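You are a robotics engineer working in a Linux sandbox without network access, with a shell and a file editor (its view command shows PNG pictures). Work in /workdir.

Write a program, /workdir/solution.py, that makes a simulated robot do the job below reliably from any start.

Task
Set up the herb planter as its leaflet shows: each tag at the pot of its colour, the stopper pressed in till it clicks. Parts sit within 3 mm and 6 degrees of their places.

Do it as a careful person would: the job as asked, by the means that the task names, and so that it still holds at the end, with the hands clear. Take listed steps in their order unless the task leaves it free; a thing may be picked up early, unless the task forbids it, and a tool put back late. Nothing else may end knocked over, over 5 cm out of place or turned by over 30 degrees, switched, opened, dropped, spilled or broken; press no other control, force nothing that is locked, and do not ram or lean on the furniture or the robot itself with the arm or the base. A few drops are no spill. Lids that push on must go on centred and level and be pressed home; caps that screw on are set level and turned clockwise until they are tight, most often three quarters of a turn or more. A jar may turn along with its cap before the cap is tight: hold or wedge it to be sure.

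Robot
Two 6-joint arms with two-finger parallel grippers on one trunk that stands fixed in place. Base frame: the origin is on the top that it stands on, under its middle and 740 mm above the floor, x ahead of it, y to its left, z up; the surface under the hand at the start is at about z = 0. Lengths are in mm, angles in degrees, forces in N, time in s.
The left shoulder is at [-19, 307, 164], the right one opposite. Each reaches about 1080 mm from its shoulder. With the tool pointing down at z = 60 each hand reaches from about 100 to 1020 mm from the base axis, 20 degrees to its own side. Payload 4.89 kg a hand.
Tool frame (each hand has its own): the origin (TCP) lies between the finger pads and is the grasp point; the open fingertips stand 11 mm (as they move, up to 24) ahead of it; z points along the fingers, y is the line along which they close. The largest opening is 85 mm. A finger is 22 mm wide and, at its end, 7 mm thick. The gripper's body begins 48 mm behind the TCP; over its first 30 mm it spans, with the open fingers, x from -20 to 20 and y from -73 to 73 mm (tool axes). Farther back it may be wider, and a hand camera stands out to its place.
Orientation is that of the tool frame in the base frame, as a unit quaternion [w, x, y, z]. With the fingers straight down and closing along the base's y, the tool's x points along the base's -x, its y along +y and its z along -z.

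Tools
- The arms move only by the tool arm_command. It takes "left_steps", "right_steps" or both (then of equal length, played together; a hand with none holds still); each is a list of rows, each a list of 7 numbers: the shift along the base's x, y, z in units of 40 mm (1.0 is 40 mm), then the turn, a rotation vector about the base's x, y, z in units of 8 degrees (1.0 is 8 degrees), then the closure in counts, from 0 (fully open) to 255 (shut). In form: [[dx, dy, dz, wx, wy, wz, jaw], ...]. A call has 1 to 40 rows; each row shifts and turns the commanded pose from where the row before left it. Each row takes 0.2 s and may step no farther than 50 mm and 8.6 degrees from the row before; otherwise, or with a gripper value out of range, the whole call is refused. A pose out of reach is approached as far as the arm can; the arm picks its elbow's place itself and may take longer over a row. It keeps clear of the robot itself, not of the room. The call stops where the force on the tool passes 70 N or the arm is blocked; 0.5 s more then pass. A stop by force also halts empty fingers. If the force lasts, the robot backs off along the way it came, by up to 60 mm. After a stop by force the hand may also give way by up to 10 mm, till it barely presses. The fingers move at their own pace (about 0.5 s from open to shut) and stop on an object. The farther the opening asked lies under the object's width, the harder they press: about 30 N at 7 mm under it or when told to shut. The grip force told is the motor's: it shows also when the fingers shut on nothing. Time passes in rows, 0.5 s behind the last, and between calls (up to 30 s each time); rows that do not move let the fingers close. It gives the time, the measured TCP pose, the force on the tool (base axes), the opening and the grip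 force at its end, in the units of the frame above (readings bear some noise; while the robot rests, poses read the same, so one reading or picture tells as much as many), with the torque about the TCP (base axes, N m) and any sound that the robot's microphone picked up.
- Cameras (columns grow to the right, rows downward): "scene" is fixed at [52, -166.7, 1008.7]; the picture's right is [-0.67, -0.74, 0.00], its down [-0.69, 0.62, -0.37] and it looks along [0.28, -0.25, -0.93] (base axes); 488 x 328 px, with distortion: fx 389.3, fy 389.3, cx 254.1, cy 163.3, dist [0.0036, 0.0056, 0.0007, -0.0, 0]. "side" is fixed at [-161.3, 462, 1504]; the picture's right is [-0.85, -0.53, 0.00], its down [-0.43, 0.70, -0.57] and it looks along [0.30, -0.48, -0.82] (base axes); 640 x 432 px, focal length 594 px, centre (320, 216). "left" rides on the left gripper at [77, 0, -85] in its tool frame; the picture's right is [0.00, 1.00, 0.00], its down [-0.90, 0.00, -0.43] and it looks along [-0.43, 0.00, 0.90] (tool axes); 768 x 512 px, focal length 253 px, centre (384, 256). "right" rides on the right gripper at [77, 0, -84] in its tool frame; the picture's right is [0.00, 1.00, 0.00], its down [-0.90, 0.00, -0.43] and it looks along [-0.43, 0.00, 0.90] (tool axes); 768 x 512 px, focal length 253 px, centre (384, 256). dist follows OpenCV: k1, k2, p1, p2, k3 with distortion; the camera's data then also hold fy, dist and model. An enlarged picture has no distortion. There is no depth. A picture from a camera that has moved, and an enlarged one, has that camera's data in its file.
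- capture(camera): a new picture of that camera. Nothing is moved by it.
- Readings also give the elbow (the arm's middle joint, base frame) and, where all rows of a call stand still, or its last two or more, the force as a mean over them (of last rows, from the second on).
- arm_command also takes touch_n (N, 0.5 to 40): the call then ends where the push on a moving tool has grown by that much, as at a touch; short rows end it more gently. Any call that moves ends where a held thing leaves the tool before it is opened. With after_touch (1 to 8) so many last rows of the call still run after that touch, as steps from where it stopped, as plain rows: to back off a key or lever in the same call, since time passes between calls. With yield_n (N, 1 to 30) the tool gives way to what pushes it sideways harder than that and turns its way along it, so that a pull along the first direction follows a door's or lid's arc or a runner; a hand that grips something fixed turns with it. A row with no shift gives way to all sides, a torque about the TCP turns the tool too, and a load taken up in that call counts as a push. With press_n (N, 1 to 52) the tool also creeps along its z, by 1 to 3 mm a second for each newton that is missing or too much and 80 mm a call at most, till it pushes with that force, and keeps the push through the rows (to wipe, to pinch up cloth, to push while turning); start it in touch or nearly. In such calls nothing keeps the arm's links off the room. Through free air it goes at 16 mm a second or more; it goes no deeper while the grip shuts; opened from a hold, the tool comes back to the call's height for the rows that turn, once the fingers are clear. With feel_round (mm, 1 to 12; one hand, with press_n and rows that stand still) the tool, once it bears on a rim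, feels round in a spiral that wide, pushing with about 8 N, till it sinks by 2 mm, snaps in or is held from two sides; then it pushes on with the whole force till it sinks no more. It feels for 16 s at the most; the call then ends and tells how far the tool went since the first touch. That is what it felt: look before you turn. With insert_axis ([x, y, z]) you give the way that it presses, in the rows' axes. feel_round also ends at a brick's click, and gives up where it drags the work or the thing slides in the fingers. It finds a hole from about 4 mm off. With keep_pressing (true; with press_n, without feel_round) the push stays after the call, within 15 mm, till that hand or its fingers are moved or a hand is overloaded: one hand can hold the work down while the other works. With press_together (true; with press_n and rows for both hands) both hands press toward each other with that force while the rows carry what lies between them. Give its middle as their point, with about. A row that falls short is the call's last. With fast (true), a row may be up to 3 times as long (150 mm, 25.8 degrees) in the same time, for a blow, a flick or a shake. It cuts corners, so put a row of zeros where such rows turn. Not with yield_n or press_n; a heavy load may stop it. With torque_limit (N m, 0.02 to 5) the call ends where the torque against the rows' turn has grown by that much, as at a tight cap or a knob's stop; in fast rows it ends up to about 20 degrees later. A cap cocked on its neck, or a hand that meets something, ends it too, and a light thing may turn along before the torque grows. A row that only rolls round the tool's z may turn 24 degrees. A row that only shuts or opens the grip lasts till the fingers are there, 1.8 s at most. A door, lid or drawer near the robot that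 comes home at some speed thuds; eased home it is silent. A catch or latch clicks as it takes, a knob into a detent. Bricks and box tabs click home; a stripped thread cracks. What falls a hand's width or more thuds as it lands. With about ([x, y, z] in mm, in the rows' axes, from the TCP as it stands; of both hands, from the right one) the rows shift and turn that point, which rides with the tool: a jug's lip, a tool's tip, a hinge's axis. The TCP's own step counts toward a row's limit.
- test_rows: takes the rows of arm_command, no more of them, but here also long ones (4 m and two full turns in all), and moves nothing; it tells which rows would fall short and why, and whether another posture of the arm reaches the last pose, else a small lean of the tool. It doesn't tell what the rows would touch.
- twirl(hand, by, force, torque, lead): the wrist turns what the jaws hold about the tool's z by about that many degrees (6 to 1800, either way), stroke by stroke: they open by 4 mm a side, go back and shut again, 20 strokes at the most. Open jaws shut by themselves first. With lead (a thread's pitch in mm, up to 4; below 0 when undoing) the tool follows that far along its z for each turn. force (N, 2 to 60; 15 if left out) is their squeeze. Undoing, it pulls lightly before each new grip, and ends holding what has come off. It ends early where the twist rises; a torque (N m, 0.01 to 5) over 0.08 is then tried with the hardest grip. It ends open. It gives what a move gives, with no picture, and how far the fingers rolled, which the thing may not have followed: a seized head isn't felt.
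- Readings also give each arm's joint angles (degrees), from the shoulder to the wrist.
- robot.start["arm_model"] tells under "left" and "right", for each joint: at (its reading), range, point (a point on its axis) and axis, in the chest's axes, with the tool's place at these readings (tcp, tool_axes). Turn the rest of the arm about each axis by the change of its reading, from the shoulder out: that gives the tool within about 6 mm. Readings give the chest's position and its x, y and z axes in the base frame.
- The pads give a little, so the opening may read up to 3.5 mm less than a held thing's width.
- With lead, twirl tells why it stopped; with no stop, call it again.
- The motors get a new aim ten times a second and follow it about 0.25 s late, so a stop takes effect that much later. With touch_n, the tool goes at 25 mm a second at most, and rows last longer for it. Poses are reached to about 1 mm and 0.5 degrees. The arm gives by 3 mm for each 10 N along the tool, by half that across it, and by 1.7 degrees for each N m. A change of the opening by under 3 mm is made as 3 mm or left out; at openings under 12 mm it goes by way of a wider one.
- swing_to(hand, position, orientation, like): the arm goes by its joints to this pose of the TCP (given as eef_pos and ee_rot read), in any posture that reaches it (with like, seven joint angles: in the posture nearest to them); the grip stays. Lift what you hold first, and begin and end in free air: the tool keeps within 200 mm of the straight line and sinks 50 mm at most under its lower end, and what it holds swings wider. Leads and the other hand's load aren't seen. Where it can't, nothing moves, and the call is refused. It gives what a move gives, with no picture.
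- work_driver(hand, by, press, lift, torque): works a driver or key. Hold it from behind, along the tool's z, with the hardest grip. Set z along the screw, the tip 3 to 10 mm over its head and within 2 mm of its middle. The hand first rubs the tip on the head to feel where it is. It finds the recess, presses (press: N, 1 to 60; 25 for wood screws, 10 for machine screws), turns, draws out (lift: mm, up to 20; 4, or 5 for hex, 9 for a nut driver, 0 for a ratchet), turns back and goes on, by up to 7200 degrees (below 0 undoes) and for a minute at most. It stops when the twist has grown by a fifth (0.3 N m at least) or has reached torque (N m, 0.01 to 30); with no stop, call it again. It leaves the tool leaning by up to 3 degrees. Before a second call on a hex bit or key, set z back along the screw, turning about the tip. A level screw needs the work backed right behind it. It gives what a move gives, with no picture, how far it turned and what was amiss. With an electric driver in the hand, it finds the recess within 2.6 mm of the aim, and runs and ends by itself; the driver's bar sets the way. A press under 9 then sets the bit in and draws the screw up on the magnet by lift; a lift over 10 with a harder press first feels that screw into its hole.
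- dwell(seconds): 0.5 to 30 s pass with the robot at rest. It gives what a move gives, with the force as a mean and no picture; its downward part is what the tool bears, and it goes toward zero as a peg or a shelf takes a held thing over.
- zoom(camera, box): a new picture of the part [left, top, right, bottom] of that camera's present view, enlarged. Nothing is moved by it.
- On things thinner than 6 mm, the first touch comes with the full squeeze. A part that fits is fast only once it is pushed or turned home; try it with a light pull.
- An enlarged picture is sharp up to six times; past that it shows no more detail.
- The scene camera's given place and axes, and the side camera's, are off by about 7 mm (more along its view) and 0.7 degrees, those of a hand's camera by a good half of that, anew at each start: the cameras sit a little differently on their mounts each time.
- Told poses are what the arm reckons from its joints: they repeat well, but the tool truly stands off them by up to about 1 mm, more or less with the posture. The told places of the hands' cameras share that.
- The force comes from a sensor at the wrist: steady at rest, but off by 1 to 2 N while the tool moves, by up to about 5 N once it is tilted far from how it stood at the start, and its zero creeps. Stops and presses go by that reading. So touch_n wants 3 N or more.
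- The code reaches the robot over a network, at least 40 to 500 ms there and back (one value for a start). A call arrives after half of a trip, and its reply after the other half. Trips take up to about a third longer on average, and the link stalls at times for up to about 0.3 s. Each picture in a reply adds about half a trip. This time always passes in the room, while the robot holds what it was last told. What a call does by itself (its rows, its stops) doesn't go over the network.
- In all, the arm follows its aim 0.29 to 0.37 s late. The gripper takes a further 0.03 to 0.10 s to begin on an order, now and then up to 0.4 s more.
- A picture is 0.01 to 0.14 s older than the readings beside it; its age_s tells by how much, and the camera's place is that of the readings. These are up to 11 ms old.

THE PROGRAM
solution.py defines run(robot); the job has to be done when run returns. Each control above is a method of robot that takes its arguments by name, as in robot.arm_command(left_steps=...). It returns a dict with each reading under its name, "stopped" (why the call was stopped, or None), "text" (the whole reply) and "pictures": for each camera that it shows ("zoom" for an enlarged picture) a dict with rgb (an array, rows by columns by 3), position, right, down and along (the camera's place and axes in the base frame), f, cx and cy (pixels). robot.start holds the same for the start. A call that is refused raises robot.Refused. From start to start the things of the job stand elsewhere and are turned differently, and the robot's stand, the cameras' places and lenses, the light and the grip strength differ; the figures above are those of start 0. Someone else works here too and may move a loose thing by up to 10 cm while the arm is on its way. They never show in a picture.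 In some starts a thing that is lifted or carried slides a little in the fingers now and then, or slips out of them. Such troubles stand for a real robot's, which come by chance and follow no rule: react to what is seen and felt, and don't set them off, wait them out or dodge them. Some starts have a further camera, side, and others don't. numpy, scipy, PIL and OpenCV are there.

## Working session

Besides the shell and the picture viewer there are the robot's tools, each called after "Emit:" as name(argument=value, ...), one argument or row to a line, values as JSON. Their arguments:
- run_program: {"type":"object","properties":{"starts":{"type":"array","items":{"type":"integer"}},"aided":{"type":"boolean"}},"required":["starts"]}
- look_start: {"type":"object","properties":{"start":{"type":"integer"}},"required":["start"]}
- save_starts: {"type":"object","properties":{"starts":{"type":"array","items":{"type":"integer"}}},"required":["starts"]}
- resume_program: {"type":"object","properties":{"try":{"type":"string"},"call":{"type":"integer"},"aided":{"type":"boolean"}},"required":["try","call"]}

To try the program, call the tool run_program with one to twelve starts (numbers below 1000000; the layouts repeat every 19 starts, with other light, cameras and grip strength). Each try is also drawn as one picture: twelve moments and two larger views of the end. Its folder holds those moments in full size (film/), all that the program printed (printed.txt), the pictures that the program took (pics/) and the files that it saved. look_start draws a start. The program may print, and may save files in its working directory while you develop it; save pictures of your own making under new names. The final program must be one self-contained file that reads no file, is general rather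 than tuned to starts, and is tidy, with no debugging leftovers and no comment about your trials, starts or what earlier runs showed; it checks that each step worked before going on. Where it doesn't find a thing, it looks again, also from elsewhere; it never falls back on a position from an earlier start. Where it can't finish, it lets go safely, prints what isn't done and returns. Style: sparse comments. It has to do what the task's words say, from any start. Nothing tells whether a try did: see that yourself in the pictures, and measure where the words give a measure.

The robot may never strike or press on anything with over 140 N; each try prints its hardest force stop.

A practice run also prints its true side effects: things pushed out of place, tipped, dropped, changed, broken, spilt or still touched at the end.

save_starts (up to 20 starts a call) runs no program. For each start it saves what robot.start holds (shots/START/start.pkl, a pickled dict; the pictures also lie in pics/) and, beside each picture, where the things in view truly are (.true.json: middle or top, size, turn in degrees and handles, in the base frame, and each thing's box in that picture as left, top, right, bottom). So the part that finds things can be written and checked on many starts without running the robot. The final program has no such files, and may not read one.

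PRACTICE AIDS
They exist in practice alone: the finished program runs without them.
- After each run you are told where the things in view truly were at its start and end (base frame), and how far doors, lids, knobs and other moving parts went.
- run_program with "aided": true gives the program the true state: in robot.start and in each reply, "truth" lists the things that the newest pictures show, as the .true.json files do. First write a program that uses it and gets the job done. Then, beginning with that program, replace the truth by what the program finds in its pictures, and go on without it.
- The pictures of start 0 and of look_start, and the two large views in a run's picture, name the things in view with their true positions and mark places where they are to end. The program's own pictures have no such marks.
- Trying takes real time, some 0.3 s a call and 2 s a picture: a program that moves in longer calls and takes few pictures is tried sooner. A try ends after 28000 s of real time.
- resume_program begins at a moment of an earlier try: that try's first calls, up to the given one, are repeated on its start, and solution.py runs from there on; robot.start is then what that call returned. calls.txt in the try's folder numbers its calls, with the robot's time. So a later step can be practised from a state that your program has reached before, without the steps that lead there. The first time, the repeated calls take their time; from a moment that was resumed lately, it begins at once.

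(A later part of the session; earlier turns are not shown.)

```bash
cd /workdir && ls -la dev dev/src && wc -l dev/src/* && cat dev/src/a_shapes.py dev/src/b_kit.py
```

```text
dev:
total 52
drwxr-xr-x 3 agent agent 4096 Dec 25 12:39 .
drwxr-xr-x 7 agent agent 4096 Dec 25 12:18 ..
-rw-r--r-- 1 agent agent 2643 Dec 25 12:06 collect.py
-rw-r--r-- 1 agent agent 1805 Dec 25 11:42 common.py
-rw-r--r-- 1 agent agent  818 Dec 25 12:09 data.py
-rw-r--r-- 1 agent agent 2944 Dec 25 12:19 dims.py
-rw-r--r-- 1 agent agent 2678 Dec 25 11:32 explib.py
-rw-r--r-- 1 agent agent 1383 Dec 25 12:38 mock.py
-rw-r--r-- 1 agent agent 1597 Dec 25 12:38 plib.py
drwxr-xr-x 2 agent agent 4096 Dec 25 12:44 src
-rw-r--r-- 1 agent agent 1625 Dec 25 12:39 tdiag.py
-rw-r--r-- 1 agent agent 1880 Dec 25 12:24 tloc.py
-rw-r--r-- 1 agent agent 1452 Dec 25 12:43 tplan.py

dev/src:
total 92
drwxr-xr-x 2 agent agent  4096 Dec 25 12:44 .
drwxr-xr-x 3 agent agent  4096 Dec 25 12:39 ..
-rw-r--r-- 1 agent agent  6708 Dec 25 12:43 a_shapes.py
-rw-r--r-- 1 agent agent  3541 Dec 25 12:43 b_kit.py
-rw-r--r-- 1 agent agent  6405 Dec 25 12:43 c_arm.py
-rw-r--r-- 1 agent agent 12797 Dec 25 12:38 d_view.py
-rw-r--r-- 1 agent agent  6463 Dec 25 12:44 d_z_find.py
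-rw-r--r-- 1 agent agent 11907 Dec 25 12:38 e_mover.py
-rw-r--r-- 1 agent agent  9905 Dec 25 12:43 f_scene.py
-rw-r--r-- 1 agent agent 12642 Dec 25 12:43 g_job.py
  171 dev/src/a_shapes.py
   65 dev/src/b_kit.py
  111 dev/src/c_arm.py
  224 dev/src/d_view.py
  126 dev/src/d_z_find.py
  219 dev/src/e_mover.py
  204 dev/src/f_scene.py
  240 dev/src/g_job.py
 1360 total
"""Sets up the herb planter in the leaflet's order: deck, stopper, gauge tube, float, pots, tags.

Lengths are in mm, angles in degrees, poses are 4 x 4 matrices in the robot's base frame.
"""
from collections import namedtuple
from itertools import product
from operator import itemgetter

import cv2
import numpy as np
from scipy.sparse.csgraph import dijkstra
from scipy.spatial import ConvexHull
from scipy.spatial.transform import Rotation

X, Y, Z = np.eye(3)
FIRST = itemgetter(0)
inv = np.linalg.inv


class Trouble(Exception):
    """A step did not go as planned."""


def norm(v):
    return np.sqrt(np.einsum("...i,...i", v, v))


def unit(v):
    return v / np.maximum(norm(v), 1e-9)[..., None]


def frame(rotation=np.eye(3), position=(0, 0, 0)):
    pose = np.eye(4)
    pose[:3, :3], pose[:3, 3] = rotation, position
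    return pose


def shift(x=0.0, y=0.0, z=0.0):
    return frame(position=(x, y, z))


def turn(axis, degrees=1.0):
    return frame(Rotation.from_rotvec(np.multiply(axis, degrees), degrees=True).as_matrix())


def carry(pose, points):
    return np.asarray(points, float) @ pose[:3, :3].T + pose[:3, 3]


def twist(start, end):
    """Rotation vector, in base axes, from one pose to another."""
    return Rotation.from_matrix(end[:3, :3] @ start[:3, :3].T).as_rotvec(degrees=True)


def tilt(pose):
    return np.degrees(np.arccos(np.clip(pose[..., 2, 2], -1, 1)))


# ---------------------------------------------------------------- shapes

class Solid:
    """A convex piece of a thing."""

    def __init__(self, points, colour=None, is_round=False):
        self.points, self.colour, self.is_round = np.array(points, float), colour, is_round
        self.low, self.high = self.points.min(0), self.points.max(0)
        hull = ConvexHull(self.points)
        self.planes = np.unique(hull.equations.round(6), axis=0)
        edges = []
        for i, j in product(range(len(hull.simplices)), range(3)):
            k = hull.neighbors[i, j]
            a, b = hull.equations[i, :3], hull.equations[k, :3]
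            if k > i and a @ b < 0.99999:
                edges += segments(self.points[np.delete(hull.simplices[i], j)], a, b, max(self.high - self.low) / 30 + 1.5)
        self.edges = np.array(edges)

    def distance(self, points):
        if self.is_round:
            gaps = np.stack([norm(points[:, :2]) - self.high[0], points[:, 2] - self.high[2],
                             self.low[2] - points[:, 2]], 1)
        elif len(self.planes) > 6:
            gaps = np.maximum(points - self.high, self.low - points)
        else:
            gaps = points @ self.planes[:, :3].T + self.planes[:, 3]
        return norm(np.maximum(gaps, 0)) + np.minimum(gaps.max(1), 0)

    def entry(self, eye, points):
        """Where the rays from eye enter, 1 being at the points; inf for those that miss."""
        gap = self.planes[:, :3] @ eye + self.planes[:, 3]
        slope = (points - eye) @ self.planes[:, :3].T
        at = -gap / np.where(np.abs(slope) < 1e-9, 1e-9, slope)
        first = np.where(slope < 0, at, 0).max(1)
        return np.where(first < np.where(slope >= 0, at, np.inf).min(1), first, np.inf)


def segments(line, face, other_face, length):
    """A polyline cut into short edges, each with the normals of the two faces that meet in it."""
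    edges = []
    for a, b in zip(line[:-1], line[1:]):
        cuts = np.linspace(a, b, int(norm(b - a) // length) + 2)
        edges += [(p, q, face, other_face) for p, q in zip(cuts[:-1], cuts[1:])]
    return edges


def circle(x, y, z, radius, sides=40):
    a = np.linspace(0, 2 * np.pi, sides + 1)
    return np.stack([x + radius * np.cos(a), y + radius * np.sin(a), np.full(sides + 1, z)], 1)


def oblong(x, y, z, length, width, radius=0.0):
    corners = [(1, 1), (-1, 1), (-1, -1), (1, -1)]
    arcs = [circle(x + i * (length / 2 - radius), y + j * (width / 2 - radius), z, radius, 12)[3 * k:3 * k + (4 if radius else 1)]
            for k, (i, j) in enumerate(corners)]
    return np.vstack(arcs + [arcs[0][:1]])


def lathe(profile, colour=None):
    return Solid(np.vstack([circle(0, 0, z, radius)[:-1] for radius, z in profile]), colour, True)


def block(length, width, bottom, top, colour=None, bevel=0.0):
    half = np.array([length, width, top - bottom]) / 2
    corners = [sign * (half - bevel * (1 - axis)) for sign in product((-1, 1), repeat=3) for axis in (X, Y, Z)]
    return Solid(np.unique(corners, axis=0) + (bottom + top) / 2 * Z, colour)


class Thing:
    """Convex pieces, with the outlines of holes in their top, at a pose (None while not found)."""

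    def __init__(self, name, solids, holes=(), pose=None):
        self.name, self.solids, self.holes, self.pose = name, solids, holes, pose
        self.colour, self.fitted = solids[0].colour, False
        edges = [(edge, s.colour, edge[2] @ edge[3] < 0.3) for s in solids if s.colour for edge in s.edges]
        edges += [(edge, self.colour, True) for hole in holes for edge in segments(hole, Z, Z, np.ptp(hole, axis=0).max() / 60 + 3)]
        if edges:
            self.edges, self.edge_colours, self.sharp = map(np.array, zip(*edges))
        points = np.vstack([s.points for s in solids])
        self.low, self.high = points.min(0), points.max(0)
        self.middle, self.radius = (self.low + self.high) / 2, norm(self.high - self.low) / 2

    @property
    def centre(self):
        return carry(self.pose, self.middle)

    def distance(self, points, within=np.inf):
        local = carry(inv(self.pose), points)
        gaps = norm(np.maximum(np.maximum(local - self.high, self.low - local), 0))
        near = gaps < within
        if near.any():
            gaps[near] = np.min([s.distance(local[near]) for s in self.solids], 0)
        return gaps

    def entry(self, eye, points):
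        back = inv(self.pose)
        eye, points = carry(back, eye), carry(back, points)
        rays, result = unit(points - eye), np.full(len(points), np.inf)
        near = norm(np.cross(rays, self.middle - eye)) < self.radius
        if near.any():
            result[near] = np.min([s.entry(eye, points[near]) for s in self.solids], 0)
        return result

    def balls(self):
        """Balls (x, y, z, radius) that fill the thing, in its own frame."""
        balls = []
        for s in self.solids:
            size = s.high - s.low
            radius = size[0] / 2 if s.is_round else max(size.min() / 2, size.max() / 28)
            spans = [np.linspace(a + radius, b - radius, int((b - a) / (1.7 * radius)) + 1)
                     if b - a > 2.01 * radius else [(a + b) / 2] for a, b in zip(s.low, s.high)]
            balls += [(*p, radius) for p in product(*spans)]
        return np.array(balls)


# ---------------------------------------------------------------- the kit

TANK_TOP, DECK_TOP, HOLDER_TOP = 68.0, 17.0, 23.0
DECK_ON_TANK = shift(z=61)
HERBS = (("orange", "basil", -100, 92, 27), ("blue", "chive", -30, 114, 21), ("yellow", "thyme", 40, 88, 24))
ROUND = [turn(Z, a) for a in range(0, 360, 15)]

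# width between the pads, play beside each when open, turn of their line from the part's x, points that they pinch
Grip = namedtuple("Grip", "width play spin patch")


def spine(low, high, x=0, y=0):
    return np.array([(x, y, z + 0.5) for z in range(low, high)])


class Part(Thing):
    """A thing to be fitted: seat is its place on the deck, sink how far it goes in, leans how else it can rest."""

    def __init__(self, name, solids, grips, seat, sink, symmetry, holes=(), leans=()):
        super().__init__(name, solids, holes)
        self.grips, self.seat, self.sink, self.symmetry, self.leans = grips, seat, sink, symmetry, leans


def make_tank():
    rings = [oblong(0, 0, z, 290 - 2 * inset, 102 - 2 * inset, 6 - inset)[:-1] for inset, z in ((4.5, 1), (0.5, 6), (0.4, 66.5), (1.5, TANK_TOP))]
    return Thing("tank", [Solid(np.vstack(rings), "green")], [oblong(0, 0, 67.5, 282, 94, 2)])


def make_holder():
    holes = [circle(x, 30, HOLDER_TOP, radius) for x, radius in ((-55, 9), (0, 5), (55, 10))]
    return Thing("holder", [block(170, 120, 0, HOLDER_TOP, "wood")], holes)


def make_leaflet():
    section = ((-96.5, 0), (96.5, 265), (96.5, 0))
    return Thing("leaflet", [Solid([(x, y, z) for x in (-210, 210) for y, z in section], "paper")])


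def make_parts():
    """The loose parts, in the order of the leaflet's steps."""
    holes = [circle(106, -20, DECK_TOP, 9.3), circle(106, 21, DECK_TOP, 8.3)]
    for _, _, x, _, _ in HERBS:
        holes += [circle(x, 9, DECK_TOP, 24.3), oblong(x, -33, DECK_TOP, 12.6, 5.6)]
    parts = [
        Part("deck", [block(290, 102, 7, DECK_TOP, "white"), block(279, 91, 0, 7)],
             [Grip(21, 14, spin, spine(7, 17, 5, 9)) for spin in (0, 180)], np.eye(4), 7, [np.eye(4)], holes),
        Part("stopper", [lathe([(12.2, 9.3), (12.2, 22.3), (10.7, 24)], "black"),
                         lathe([(7.5, 0), (9.3, 3), (9.3, 9.3)], "black")],
             [Grip(24, 6, 0, spine(10, 23))], shift(106, -20, 8), 9, ROUND, leans=(90, 180)),
        Part("gauge tube", [lathe([(10.9, 39.7), (10.9, 62)], "grey"), lathe([(6.8, 0), (7.7, 1.2), (7.7, 39.7)], "grey")],
             [Grip(22, 6, 0, spine(40, 62))], shift(106, 21, -23), 40, ROUND, leans=(86, 180)),
        Part("float", [lathe([(6.9, 56.2), (6.9, 70), (5, 72)], "red"), lathe([(3, 0), (3.9, 1), (3.9, 56.2)], "grey")],
             [Grip(14, 6, 0, spine(57, 71))], shift(106, 21, -17), 56, ROUND, leans=(87,))]
    for colour, herb, x, height, spread in HERBS:
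        solids = [lathe([(27.8, 43.6), (27.8, 55.7)], colour), lathe([(18.3, 0.3), (24, 43.6)], colour),
                  lathe([(spread, 55.7), (spread, height)])]
        parts.append(Part(f"{herb} pot", solids, [Grip(56, 7, 0, spine(44, 56))], shift(x, 9, -27), 44, ROUND, leans=(78,)))
    for colour, herb, x, _, _ in (HERBS[2], HERBS[0], HERBS[1]):
        solids = [block(39.8, 4.7, 18, 44, colour, 0.6), block(12, 4.7, 0, 18, colour, 0.4)]
        grips = [Grip(40, 2.4, 0, spine(19, 44)), Grip(5, 3.6, 90, np.vstack([spine(19, 44, x) for x in range(-18, 19, 4)]))]
        parts.append(Part(f"{herb} tag", solids, grips, shift(x, -33, -1), 18,
                          [np.eye(4), turn(Z, 180)], leans=(90,)))
    return parts
```

```bash
cd /workdir && cat dev/src/c_arm.py dev/src/d_view.py dev/src/d_z_find.py
```

```text
# ---------------------------------------------------------------- arms

DOWN = frame(np.diag([-1.0, 1.0, -1.0]))
CAMERA = shift(77, 0, -83.5) @ turn(Y, -25.5) @ turn(Z, 90)
JOINT_PACE = np.array([1.0, 1.0, 0.8, 0.4, 0.4, 0.3])
MAST = np.array([(0, 0, 10, 55), (0, 0, 55, 45), (55, 0, 110, 32), (10, 0, 110, 36), (-40, 0, 110, 36),
                 (-85, 0, 110, 36), (-114, -46, 850, 110), (0, -130, 960, 110)]
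                + [(-160 * t, 6, 110 + 654 * t, 36) for t in np.linspace(0, 1, 18)])


def fingertip(opening):
    """How far the fingertips stand ahead of the TCP."""
    return np.sqrt(57.5 ** 2 - (opening / 2 - 5.5) ** 2) - 33


def hand_balls(opening):
    """Balls (x, y, z, radius, room wanted around it) that cover the hand, in the tool frame."""
    y, z = opening / 2, fingertip(opening)
    balls = [(x, y + 3.5, z - back, 3.7, 3) for x in (-7.4, 0, 7.4) for back in (3.7, 10, 18, 26, 34)]
    balls += [(x, y + 7, z - back, 5.5, 4) for x in (-2.5, 2.5) for back in (11.5, 20, 29)]
    balls += [(0, y + 10, z - 43, 11, 8), (0, y + 22, z - 50, 11, 8), (0, 46, -78, 14, 8)]
    knuckle, elbow = np.array([y + 23, z - 52]), np.array([55 + opening / 9, -64 - opening / 4])
    balls += [(x, *(knuckle + t * (elbow - knuckle)), 9, 8) for x in (-6, 6) for t in (0.15, 0.55, 1)]
    inner, pivot = np.array([y + 7.7, z - 45]), np.array([13, -77])
    balls += [(x, *(inner + t * (pivot - inner)), 7, 5) for x in (-13, 13) for t in (0, 0.25, 0.5, 0.75)]
    balls += [(x, 8, -57, 9.5, 5) for x in (-13, 13)]
    balls += [(x, -v, *rest) for x, v, *rest in balls]
    balls += [(0, v, -66, 19, 5) for v in (-14, 14)] + [(0, 0, -92, 38, 10), (-37, 0, -102, 24, 10)]
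    balls += [(0, 0, back, 43, 14) for back in (-125, -165, -212, -262)]
    return np.array(balls + [(85, 0, -97, 26, 10), (55, 0, -112, 12, 10)])


class Mount:
    """How a hand's camera truly sits, relative to its told place."""

    def __init__(self):
        self.pose = np.eye(4)


class Arm:
    """One arm: its readings and its kinematics."""

    def __init__(self, name, start):
        self.name, self.side = name, -1 if name == "left" else 1
        model = start["arm_model"][name]
        self.base = np.add(model["point"][0], start["chest position"])
        self.limits = np.delete(model["range"], 2, 0).T + [[4], [-4]]
        self.mount, self.gain, self.calibrated = Mount(), None, False
        self.held, self.hold, self.grip = None, None, None
        self.read(start)
        self.opening = min(self.width, 85.0)

    def read(self, reply):
        w, x, y, z = reply[self.name + "_ee_rot"]
        self.tool = frame(Rotation.from_quat([x, y, z, w]).as_matrix(), reply[self.name + "_eef_pos"])
        self.joints = np.delete(reply[self.name + "_joint angles"], 2)
        self.width = reply[self.name + "_grip_width"]
        self.force = np.array(reply[self.name + "_contact_force"])

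    def forward(self, joints):
        """Tool poses, and balls (x, y, z, radius) along the links, for rows of joint angles."""
        pan, lift, bend, pitch, yaw, roll = np.radians(np.atleast_2d(joints)).T[..., None]
        out = np.cos(pan) * X + self.side * np.sin(pan) * Y
        across = self.side * np.cross(Z, out)
        upper, fore, riser = (np.sin(a) * out + np.cos(a) * Z for a in (lift, lift + bend, lift + bend - pitch))
        neck = self.side * np.cross(across, riser)
        shoulder = self.base + 138 * across
        elbow = shoulder + 425 * upper
        wrist = elbow - 131 * across + 392 * fore
        along = np.cos(yaw) * across - np.sin(yaw) * riser
        thumb = -np.cos(roll) * neck - self.side * np.sin(roll) * np.cross(along, neck)
        tools = np.tile(np.eye(4), (len(out), 1, 1))
        tools[:, :3] = np.stack([thumb, np.cross(along, thumb), along,
                                 wrist + 127 * across + 100 * neck + 242 * along], 2)
        links = [(self.base + 0 * out, Z, (-150, -100), 73), (self.base + 0 * out, Z, (-40, 15), 62),
                 (self.base, across, (60, 110, 155), 61), (shoulder, upper, (70, 140, 210, 280, 350), 52),
                 (elbow, across, (10, -50, -110), 57), (wrist, -fore, range(330, 0, -55), 41),
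                 (wrist, across, (-20, 30, 80, 125), 42), (wrist + 127 * across, neck, (50, 105), 42)]
        balls = [np.hstack([start + step * way, np.full((len(out), 1), radius)])
                 for start, way, steps, radius in links for step in steps]
        return tools, np.stack(balls, 1)

    def inverse(self, tools):
        """Joint angles for tool poses, with elbow and wrist as at the start; nan where out of reach."""
        tools = np.reshape(tools, (-1, 4, 4))
        thumb, along = tools[:, :3, 0], tools[:, :3, 2]
        wrist = tools[:, :3, 3] - 242 * along - self.base
        with np.errstate(invalid="ignore", divide="ignore"):
            pan = self.side * np.arctan2(wrist[:, 1], wrist[:, 0]) - np.arcsin(134 / norm(wrist[:, :2]))
            out = np.cos(pan)[:, None] * X + self.side * np.sin(pan)[:, None] * Y
            across = self.side * np.cross(Z, out)
            yaw = np.arccos((across * along).sum(1))
            riser = (np.cos(yaw)[:, None] * across - along) / np.sin(yaw)[:, None]
            neck = self.side * np.cross(across, riser)
            far, high = ((wrist - 100 * neck) * out).sum(1), (wrist - 100 * neck)[:, 2]
            bend = np.arccos((far ** 2 + high ** 2 - 425 ** 2 - 392 ** 2) / (2 * 425 * 392))
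            lift = np.arctan2(far, high) - np.arctan2(392 * np.sin(bend), 425 + 392 * np.cos(bend))
            pitch = lift + bend - np.arctan2((riser * out).sum(1), riser[:, 2])
            roll = np.arctan2(-self.side * (thumb * np.cross(along, neck)).sum(1), -(thumb * neck).sum(1))
            joints = np.degrees(np.stack([pan, lift, bend, pitch, yaw, roll], 1))
            good = ((joints > self.limits[0]) & (joints < self.limits[1])).all(1)
            good &= (joints[:, 2] > 20) & (np.abs(joints[:, 4] - 90) < 70)
        return np.where(good[:, None], joints, np.nan)

    def balls(self, joints=None, opening=None):
        """All of the arm as balls (x, y, z, radius)."""
        tools, links = self.forward(self.joints if joints is None else joints)
        hand = hand_balls(min(self.width, 85) if opening is None else opening)
        return np.vstack([links[0], np.c_[carry(self.tool if joints is None else tools[0], hand[:, :3]), hand[:, 3]]])


# ---------------------------------------------------------------- seeing

# ranges of red over green, blue over green (both as logarithms) and brightness, once the table has its usual tint
COLOURS = {
    "wood": ((0.09, 0.21), (-0.5, -0.17), (20, 999)),
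    "white": ((-0.06, 0.07), (-0.15, 0.1), (85, 999)),
    "grey": ((-0.06, 0.09), (-0.23, 0.1), (18, 175)),
    "black": ((-0.08, 0.11), (-0.2, 0.1), (-99, 24)),
    "green": ((-9, -0.045), (-0.42, -0.02), (10, 999)),
    "blue": ((-9, -0.04), (0.0, 9), (0, 999)),
    "yellow": ((0.07, 0.25), (-9, -0.5), (0, 999)),
    "orange": ((0.23, 0.48), (-0.7, -0.22), (0, 999)),
    "red": ((0.38, 9), (-0.4, 0.1), (-99, 999)),
}


def likeness(pixels, colour):
    """How well pixels fit a named colour, from 0 to 1."""
    if colour == "paper":
        return 1 - likeness(pixels, "wood")
    logs = np.log(np.maximum(pixels, 0) + 80)
    measures = logs[..., 0] - logs[..., 1], logs[..., 2] - logs[..., 1], pixels[..., 1]
    result = 1
    for value, (low, high), blur in zip(measures, COLOURS[colour], (0.04, 0.07, 12)):
        result = result * np.clip(np.minimum(value - low, high - value) / blur + 0.5, 0, 1)
    return result


def behind_balls(eye, points, balls):
    """Which points are hidden from the eye by balls (x, y, z, radius)."""
    offsets, rays = balls[:, :3] - eye, unit(points - eye)
    outside = (offsets ** 2).sum(1) - balls[:, 3] ** 2
    along = rays @ offsets.T
    inside = along ** 2 - outside
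    depth = along - np.sqrt(np.maximum(inside, 0))
    return ((inside > 0) & (outside > 0) & (along > 0) & (depth < norm(points - eye)[:, None])).any(1)


def told_pose(picture):
    axes = np.array([picture[key] for key in ("right", "down", "along")]).T
    return frame(Rotation.from_matrix(axes).as_matrix(), picture["position"])


class View:
    """A picture from a hand's camera, with the robot's own bulk (balls) as it stood."""

    def __init__(self, picture, arm, balls):
        self.arm, self.balls, self.told = arm, balls, told_pose(picture)
        self.focal, self.centre = picture["f"], np.array([picture["cx"], picture["cy"]]) - 0.5
        self.image = np.asarray(picture["rgb"], np.float32)
        self.size = np.array(self.image.shape[1::-1])
        if arm.gain is None:
            arm.gain = self.balance()
        self.image = self.image * arm.gain
        self.masks = {}
        self.grid = np.stack(np.meshgrid(*(np.arange(1.5, n, 4) for n in self.size)), -1)
        self.table = self.on_level(self.grid.reshape(-1, 2), 0)
        self.robot = np.concatenate([behind_balls(self.eye, p, balls) for p in np.array_split(self.table, 12)])

    @property
    def camera(self):
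        return self.told @ self.arm.mount.pose

    @property
    def eye(self):
        return self.camera[:3, 3]

    def balance(self):
        """Gains that give the table its usual tint and brightness."""
        pixels = self.project(np.array(list(product(range(100, 500, 8), range(-500, 400, 8), [0]))))
        seen = self.sample(self.image, pixels[self.within(pixels)][None])[0]
        seen = seen[(seen[:, 1] > 50) & (seen.max(1) < 250) & (seen[:, 2] < 0.8 * seen[:, :2].mean(1))]
        seen = seen[seen[:, 1] >= np.median(seen[:, 1])]
        return np.float32([1.24, 1, 0.6] / np.median(seen / seen[:, 1:2], 0) * 145 / np.median(seen[:, 1]))

    def mask(self, colour):
        if colour not in self.masks:
            self.masks[colour] = likeness(cv2.GaussianBlur(self.image, (0, 0), 0.6), colour)
        return self.masks[colour]

    def project(self, points):
        local = carry(inv(self.camera), points)
        return self.centre + self.focal * local[..., :2] / np.maximum(local[..., 2:], 1)

    def within(self, pixels, margin=2):
        return ((pixels > margin) & (pixels < self.size - 1 - margin)).all(-1)

    def on_level(self, pixels, height):
        """Where the rays through pixels come down to a height."""
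        rays = np.c_[(pixels - self.centre) / self.focal, np.ones(len(pixels))] @ self.camera[:3, :3].T
        return self.eye + unit(rays) * ((self.eye[2] - height) / np.maximum(-unit(rays)[:, 2:], 0.05))

    @staticmethod
    def sample(image, pixels):
        return cv2.remap(image, np.float32(pixels), None, cv2.INTER_CUBIC, borderMode=cv2.BORDER_REPLICATE)

    def hidden(self, points, things):
        hidden = ~self.within(self.project(points)) | behind_balls(self.eye, points, self.balls)
        for thing in things:
            hidden |= thing.entry(self.eye, points) < 1 - 1.0 / norm(points - self.eye)
        return hidden

    def depths(self, things, colour):
        """For each pixel the distance to the nearest of things; 0 where the robot or a thing of like colour shows."""
        shares = [np.where(self.robot, 0, np.inf)]
        for thing in things:
            share = thing.entry(self.eye, self.table)
            alike = thing.colour in (colour, None, "paper") or {thing.colour, colour} == {"white", "grey"}
            shares.append(np.where(share > 1, np.inf, 0 if alike else share))
        depths = np.minimum(np.min(shares, 0) * norm(self.table - self.eye), 9999).reshape(self.grid.shape[:2])
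        depths[cv2.dilate(np.uint8(depths == 0), np.ones((3, 3), np.uint8)) > 0] = 0
        return cv2.resize(np.float32(depths), tuple(self.size.tolist()), interpolation=cv2.INTER_NEAREST)

    def overlap(self, thing, pose, depths):
        """How well a thing at a pose covers the patch of its colour, and how much of it is in sight."""
        solids = [(carry(inv(self.camera) @ pose, s.points), s.colour) for s in thing.solids]
        if min(points[:, 2].min() for points, _ in solids) < 10:
            return 0.0, 0.0
        solids.sort(key=lambda solid: -norm(solid[0].mean(0)))
        outlines = [cv2.convexHull(np.float32(self.centre + self.focal * p[:, :2] / p[:, 2:]))[:, 0] for p, _ in solids]
        corners = np.vstack(outlines)
        area = max(cv2.contourArea(cv2.convexHull(corners)), 1)
        rim, step = int(min(4 + 0.3 * area ** 0.5, 30)), 1 + int(area ** 0.5 / 60)
        low, high = np.clip([corners.min(0) - rim, corners.max(0) + rim + 1], 0, self.size).astype(int)
        if (high - low).min() < 2:
            return 0.0, 0.0
        box = np.s_[low[1]:high[1]:step, low[0]:high[0]:step]
        labels = np.zeros(depths[box].shape, np.uint8)
        for i, outline in enumerate(outlines):
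            cv2.fillConvexPoly(labels, np.int32((outline - low) * 16 / step), i + 1, shift=4)
        around = cv2.dilate(labels, np.ones((2 * rim // step + 1,) * 2, np.uint8)) > 0
        for hole in thing.holes if thing.name == "deck" else ():
            cv2.fillConvexPoly(labels, np.int32((self.project(carry(pose, hole)) - low) * 16 / step), 0, shift=4)
        shared = seen = 0
        for i, (points, colour) in enumerate(solids):
            clear = depths[box] > norm(points.mean(0))
            if colour:
                shown = clear & (labels == i + 1)
                shared, seen = shared + self.mask(colour)[box][shown].sum(), seen + shown.sum()
        stray = self.mask(thing.colour)[box][around & clear & (labels == 0)].sum()
        whole = max(cv2.contourArea(outline) for outline, (_, colour) in zip(outlines, solids) if colour) / step ** 2
        return shared / (seen + stray + 1), min(2 * seen / (whole + 1), 1) * seen / (seen + 60)

    def edges(self, thing, others, reach):
        """The thing's edges that are in sight: points, normals in the picture, and offsets and weights as found."""
        eye = carry(inv(thing.pose), self.eye)
        p, q, one, two = np.moveaxis(thing.edges, 1, 0)
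        front, back = ((eye - p) * one).sum(1) > 0, ((eye - p) * two).sum(1) > 0
        outline = front != back
        keep = outline | (front & back & thing.sharp)
        outward = unit(np.cross(q - p, p - eye))
        outward *= np.where((outward * (one + two)).sum(1, keepdims=True) < 0, -1, 1)
        points, outward, outline, colours = carry(thing.pose, (p + q)[keep] / 2), outward[keep] @ thing.pose[:3, :3].T, outline[keep], thing.edge_colours[keep]
        lengths = norm(self.project(carry(thing.pose, q[keep])) - self.project(carry(thing.pose, p[keep])))
        if not len(points):
            return np.zeros((0, 3)), np.zeros((0, 2)), np.zeros(0), np.zeros(0)
        spread = outward * norm(points - self.eye)[:, None] / self.focal
        keep = ~self.hidden(points + 2.5 * spread, others) & ~self.hidden(points - 2.5 * spread, others)
        keep &= thing.entry(self.eye, points + 1.5 * spread * outline[:, None]) > np.where(outline, 9, 0.995)
        points, outward, outline, colours, lengths = (a[keep] for a in (points, outward, outline, colours, lengths))
        if not len(points):
            return np.zeros((0, 3)), np.zeros((0, 2)), np.zeros(0), np.zeros(0)
        normals = unit((outward @ self.camera[:3, :3])[:, :2])
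        steps = np.arange(-reach - 2.5, reach + 2.6, 0.5)
        pixels = self.project(points)[:, None] + steps[:, None] * normals[:, None]
        sideways = (normals[:, ::-1] * (1, -1) * np.clip(lengths / 3, 0.5, 2)[:, None])[:, None]
        profile = np.mean([self.sample(self.image, pixels + k * sideways) for k in (-1, 0, 1)], 0)
        change = norm(profile[:, 6:-4] - profile[:, 4:-6])
        strength = change / (change + 6 + 0.05 * profile[:, 5:-5].mean(2))
        for colour in set(colours[outline]):
            rows = outline & (colours == colour)
            fit = likeness(profile[rows], colour)
            strength[rows] *= np.clip(0.45 + 0.55 * (fit[:, 1:-9] - fit[:, 9:-1]), 0.1, 1)
        peaks = (change[:, 1:-1] >= change[:, :-2]) & (change[:, 1:-1] > change[:, 2:])
        merit = peaks * strength[:, 1:-1] * np.exp(-0.7 * (steps[6:-6] / reach) ** 2)
        rows, best = np.arange(len(points)), merit.argmax(1) + 1
        a, b, c = (change[rows, best + k] for k in (-1, 0, 1))
        offsets = steps[best + 5] + 0.25 * np.clip((c - a) / np.maximum(2 * b - a - c, 1e-3), -1, 1)
        weights = strength[rows, best] * (merit.max(1) > 0) * np.clip(lengths / 4, 0.1, 1)
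        return points, normals, offsets, np.stack([weights, np.clip(lengths / 4, 0.1, 1)], 1)


def fit(views, free, things, reaches=(8, 5, 3, 2, 2)):
    """Shifts and turns things and camera mounts till edges meet the pictures'; gives each thing's share that does.

    free holds, for each of them, how far it may be off along and about three axes, and those axes.
    """
    bodies = list(free)
    moved = np.zeros(6 * len(bodies))
    stiffness = np.concatenate([1 / np.square(free[body][0]) for body in bodies])
    for reach in reaches:
        slopes, misses, weights, owners = [np.zeros((0, len(moved)))], [[]], [np.zeros((0, 2))], [[]]
        for view, thing in product(views, [body for body in bodies if isinstance(body, Thing)]):
            points, normals, offsets, weight = view.edges(thing, [t for t in things if t is not thing], reach)
            if not len(points):
                continue
            local = carry(inv(view.camera), points)
            pull = np.c_[normals, -(normals * local[:, :2]).sum(1) / local[:, 2]] * view.focal / local[:, 2:]
            slope = np.zeros((len(points), len(bodies), 6))
            axes, world = free[thing][1], pull @ view.camera[:3, :3].T
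            slope[:, bodies.index(thing)] = np.c_[world @ axes, np.radians(np.cross(points - thing.centre, world)) @ axes]
            if view.arm.mount in free:
                slope[:, bodies.index(view.arm.mount)] = -np.c_[pull, np.radians(np.cross(local, pull))]
            slopes.append(slope.reshape(len(points), -1))
            misses.append(offsets)
            weights.append(weight)
            owners.append([bodies.index(thing)] * len(points))
        slopes, misses, weights, owners = (np.concatenate(a) for a in (slopes, misses, weights, owners))
        step = np.zeros(len(moved))
        for scale in np.geomspace(reach / 2, reach / 6, 5):
            trust = weights[:, 0] / (1 + ((misses - slopes @ step) / scale) ** 2) / (0.3 + reach / 5) ** 2
            step = np.linalg.solve(slopes.T * trust @ slopes + np.diag(stiffness),
                                   slopes.T @ (trust * misses) - stiffness * moved)
        moved += step
        for body, (move, spin) in zip(bodies, step.reshape(-1, 2, 3)):
            if isinstance(body, Thing):
                axes, centre = free[body][1], body.centre
                body.pose = shift(*centre + axes @ move) @ turn(axes @ spin) @ shift(*-centre) @ body.pose
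            else:
                body.pose = body.pose @ shift(*move) @ turn(spin)
    met = (np.abs(misses - slopes @ step) < 0.8) * np.minimum(weights[:, 0] / 0.3, weights[:, 1])
    return {body: met[owners == i].sum() / (weights[owners == i, 1].sum() + 3) for i, body in enumerate(bodies)}


# ---------------------------------------------------------------- finding

MOUNT_PLAY = ((3, 3, 5, 0.3, 0.3, 0.3), None)


def is_upright_round(thing, pose):
    return thing.solids[0].is_round and abs(pose[2, 2]) > 0.9


def resting(thing, height=0.1):
    """The freedom, for fit, of a thing that rests on something level."""
    return (20, 20, height, 0.05, 0.05, 0.01 if is_upright_round(thing, thing.pose) else 20), np.eye(3)


def over(thing, point, margin=0.0):
    return all(np.abs(carry(inv(thing.pose), point)[:2]) < thing.high[:2] + margin)


def rests(thing, supports):
    """The ways in which a thing may stand or lie: a pose over the origin, and what bears it (None for the table)."""
    holder, tank, deck = supports
    if thing is deck:
        return [(np.eye(4), None), (shift(z=TANK_TOP - 4), tank)]
    if not isinstance(thing, Part):
        return [(np.eye(4), None)]
    points = np.vstack([s.points for s in thing.solids if s.colour])
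    leans = [turn(X, lean) for lean in (0, *thing.leans)]
    ways = [shift(z=-carry(lean, points)[:, 2].min()) @ lean for lean in leans]
    levels = [(0, None)] + [(t.pose[2, 3] + t.high[2], t) for t in (holder, deck) if t.pose is not None]
    found = [(shift(z=level) @ way, support) for way in ways for level, support in levels]
    return found + [(shift(z=max(HOLDER_TOP - thing.sink, 5)), holder)] * (thing.high[0] < 25)


def is_borne(thing, pose, support, supports):
    """Whether a pose lies over what is to bear it."""
    spot = carry(pose, thing.middle)
    if support is None:
        return not any(t.pose is not None and t is not thing and over(t, spot, -8) for t in supports)
    return support.pose is None or over(support, spot, 5)


def guesses(thing, view, depths, supports):
    """For each patch of the thing's colour and each way to rest, poses that put the thing behind the patch."""
    marked = np.uint8((view.mask(thing.colour) > 0.5) & (depths > 0))
    marked = cv2.morphologyEx(marked, cv2.MORPH_CLOSE, np.ones((3, 3), np.uint8))
    _, _, stats, middles = cv2.connectedComponentsWithStats(marked)
    anchors = [s.points.mean(0) for s in thing.solids if s.colour == thing.colour]
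    face = np.prod(np.sort(thing.solids[0].high - thing.solids[0].low)[1:])
    for (area, pixel), (rest, support) in product(zip(stats[1:, 4], middles[1:]), rests(thing, supports)):
        poses = []
        for anchor in carry(rest, anchors):
            spot = view.on_level(pixel[None], anchor[2])[0]
            distance = norm(spot - view.eye)
            if distance < 900 and 0.05 < area * (distance / view.focal) ** 2 / face < 5:
                spins = [0] if is_upright_round(thing, rest) else range(0, 360, 20)
                poses += [shift(*spot) @ turn(Z, spin) @ shift(*-anchor) @ rest for spin in spins]
        if poses and is_borne(thing, poses[0], support, supports):
            yield poses


def agreement(thing, pose, sights):
    """How well a pose agrees with the colours in views, given with their depths."""
    shares = np.array([view.overlap(thing, pose, depths) for view, depths in sights])
    return shares[:, 0] @ shares[:, 1] / (shares[:, 1].sum() + 0.25) * (1 if pose[2, 2] > 0.9 else 0.8)


def settle(thing, pose, sights):
    """Slides and turns a pose while that makes it agree better."""
    best, stride = agreement(thing, pose, sights), thing.radius / 6
    while stride > thing.radius / 50 + 0.5:
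        centre, angle = carry(pose, thing.middle), np.degrees(stride / thing.radius) * 1.5
        moves = [shift(*stride * way) for way in (X, -X, Y, -Y)]
        if not is_upright_round(thing, pose):
            moves += [shift(*centre) @ turn(Z, a) @ shift(*-centre) for a in (angle, -angle)]
        scores = [agreement(thing, move @ pose, sights) for move in moves]
        if max(scores) > best + 1e-3:
            best, pose = max(scores), moves[np.argmax(scores)] @ pose
        else:
            stride /= 2
    return pose


def polish(thing, pose, sights, others):
    """Fits a pose to the edges; gives how well colours and edges then agree, and the pose."""
    before, thing.pose = thing.pose, pose
    reaches = (10, 6, 3, 2) if thing.radius > 100 else (5, 3, 2)
    edges = fit([view for view, _ in sights], {thing: resting(thing)}, others, reaches)[thing]
    pose, thing.pose = thing.pose, before
    return edges if thing.colour == "wood" else agreement(thing, pose, sights) * (0.2 + 0.8 * edges), pose


def locate(thing, sights, others, supports, centre, radius):
    """Searches for a thing within a radius; gives how well the best pose agrees, and that pose."""
    seeds = []
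    for sight in sights:
        for poses in guesses(thing, *sight, supports):
            spot = carry(poses[0], thing.middle)
            if spot[0] > 0 and norm((spot - centre)[:2]) < radius:
                score, pose = max(((agreement(thing, pose, [sight]), pose) for pose in poses), key=FIRST)
                if score > 0.08:
                    seeds.append((agreement(thing, pose, sights), pose))
    tried = []
    for _, pose in sorted(seeds, key=FIRST, reverse=True):
        if all(norm(carry(pose - p, thing.middle)) > thing.radius / 2 or np.abs(pose - p)[2, 2:].max() > 0.5 for p in tried):
            tried.append(pose)
    flips = [np.eye(4), turn(Z, 180)] if thing is supports[2] else [np.eye(4)]
    poses = [settle(thing, pose, sights) for pose in tried[:6]]
    return max([(0.0, None)] + [polish(thing, pose @ flip, sights, others) for pose in poses for flip in flips], key=FIRST)


def room_around(views):
    """The walls behind and to the right, from where the table's wood ends, with what may stand out from them."""
    spots = []
    for view in views:
        wood = view.sample(view.mask("wood"), view.grid) > 0.8
        wood = cv2.erode(np.uint8(wood & ~view.robot.reshape(wood.shape)), np.ones((2, 2), np.uint8))
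        _, labels, stats, _ = cv2.connectedComponentsWithStats(wood, connectivity=4)
        spots.append(view.table[((labels > 0) & (stats[labels, 4] > 150)).ravel()])
    spots = np.vstack(spots)
    spots = spots[(spots[:, 0] > 100) & (spots[:, 1] < 400)]
    back, side = np.sort(spots[:, 0])[-8], np.sort(spots[:, 1])[8] - 4
    return [Thing("side wall", [block(3000, 400, 0, 2000)], pose=shift(0, side - 200)),
            Thing("back wall", [block(400, 3000, 0, 2000)], pose=shift(back + 200)),
            Thing("sill", [block(2000, 134, 245, 287)], pose=shift(back - 1433, side))]
```

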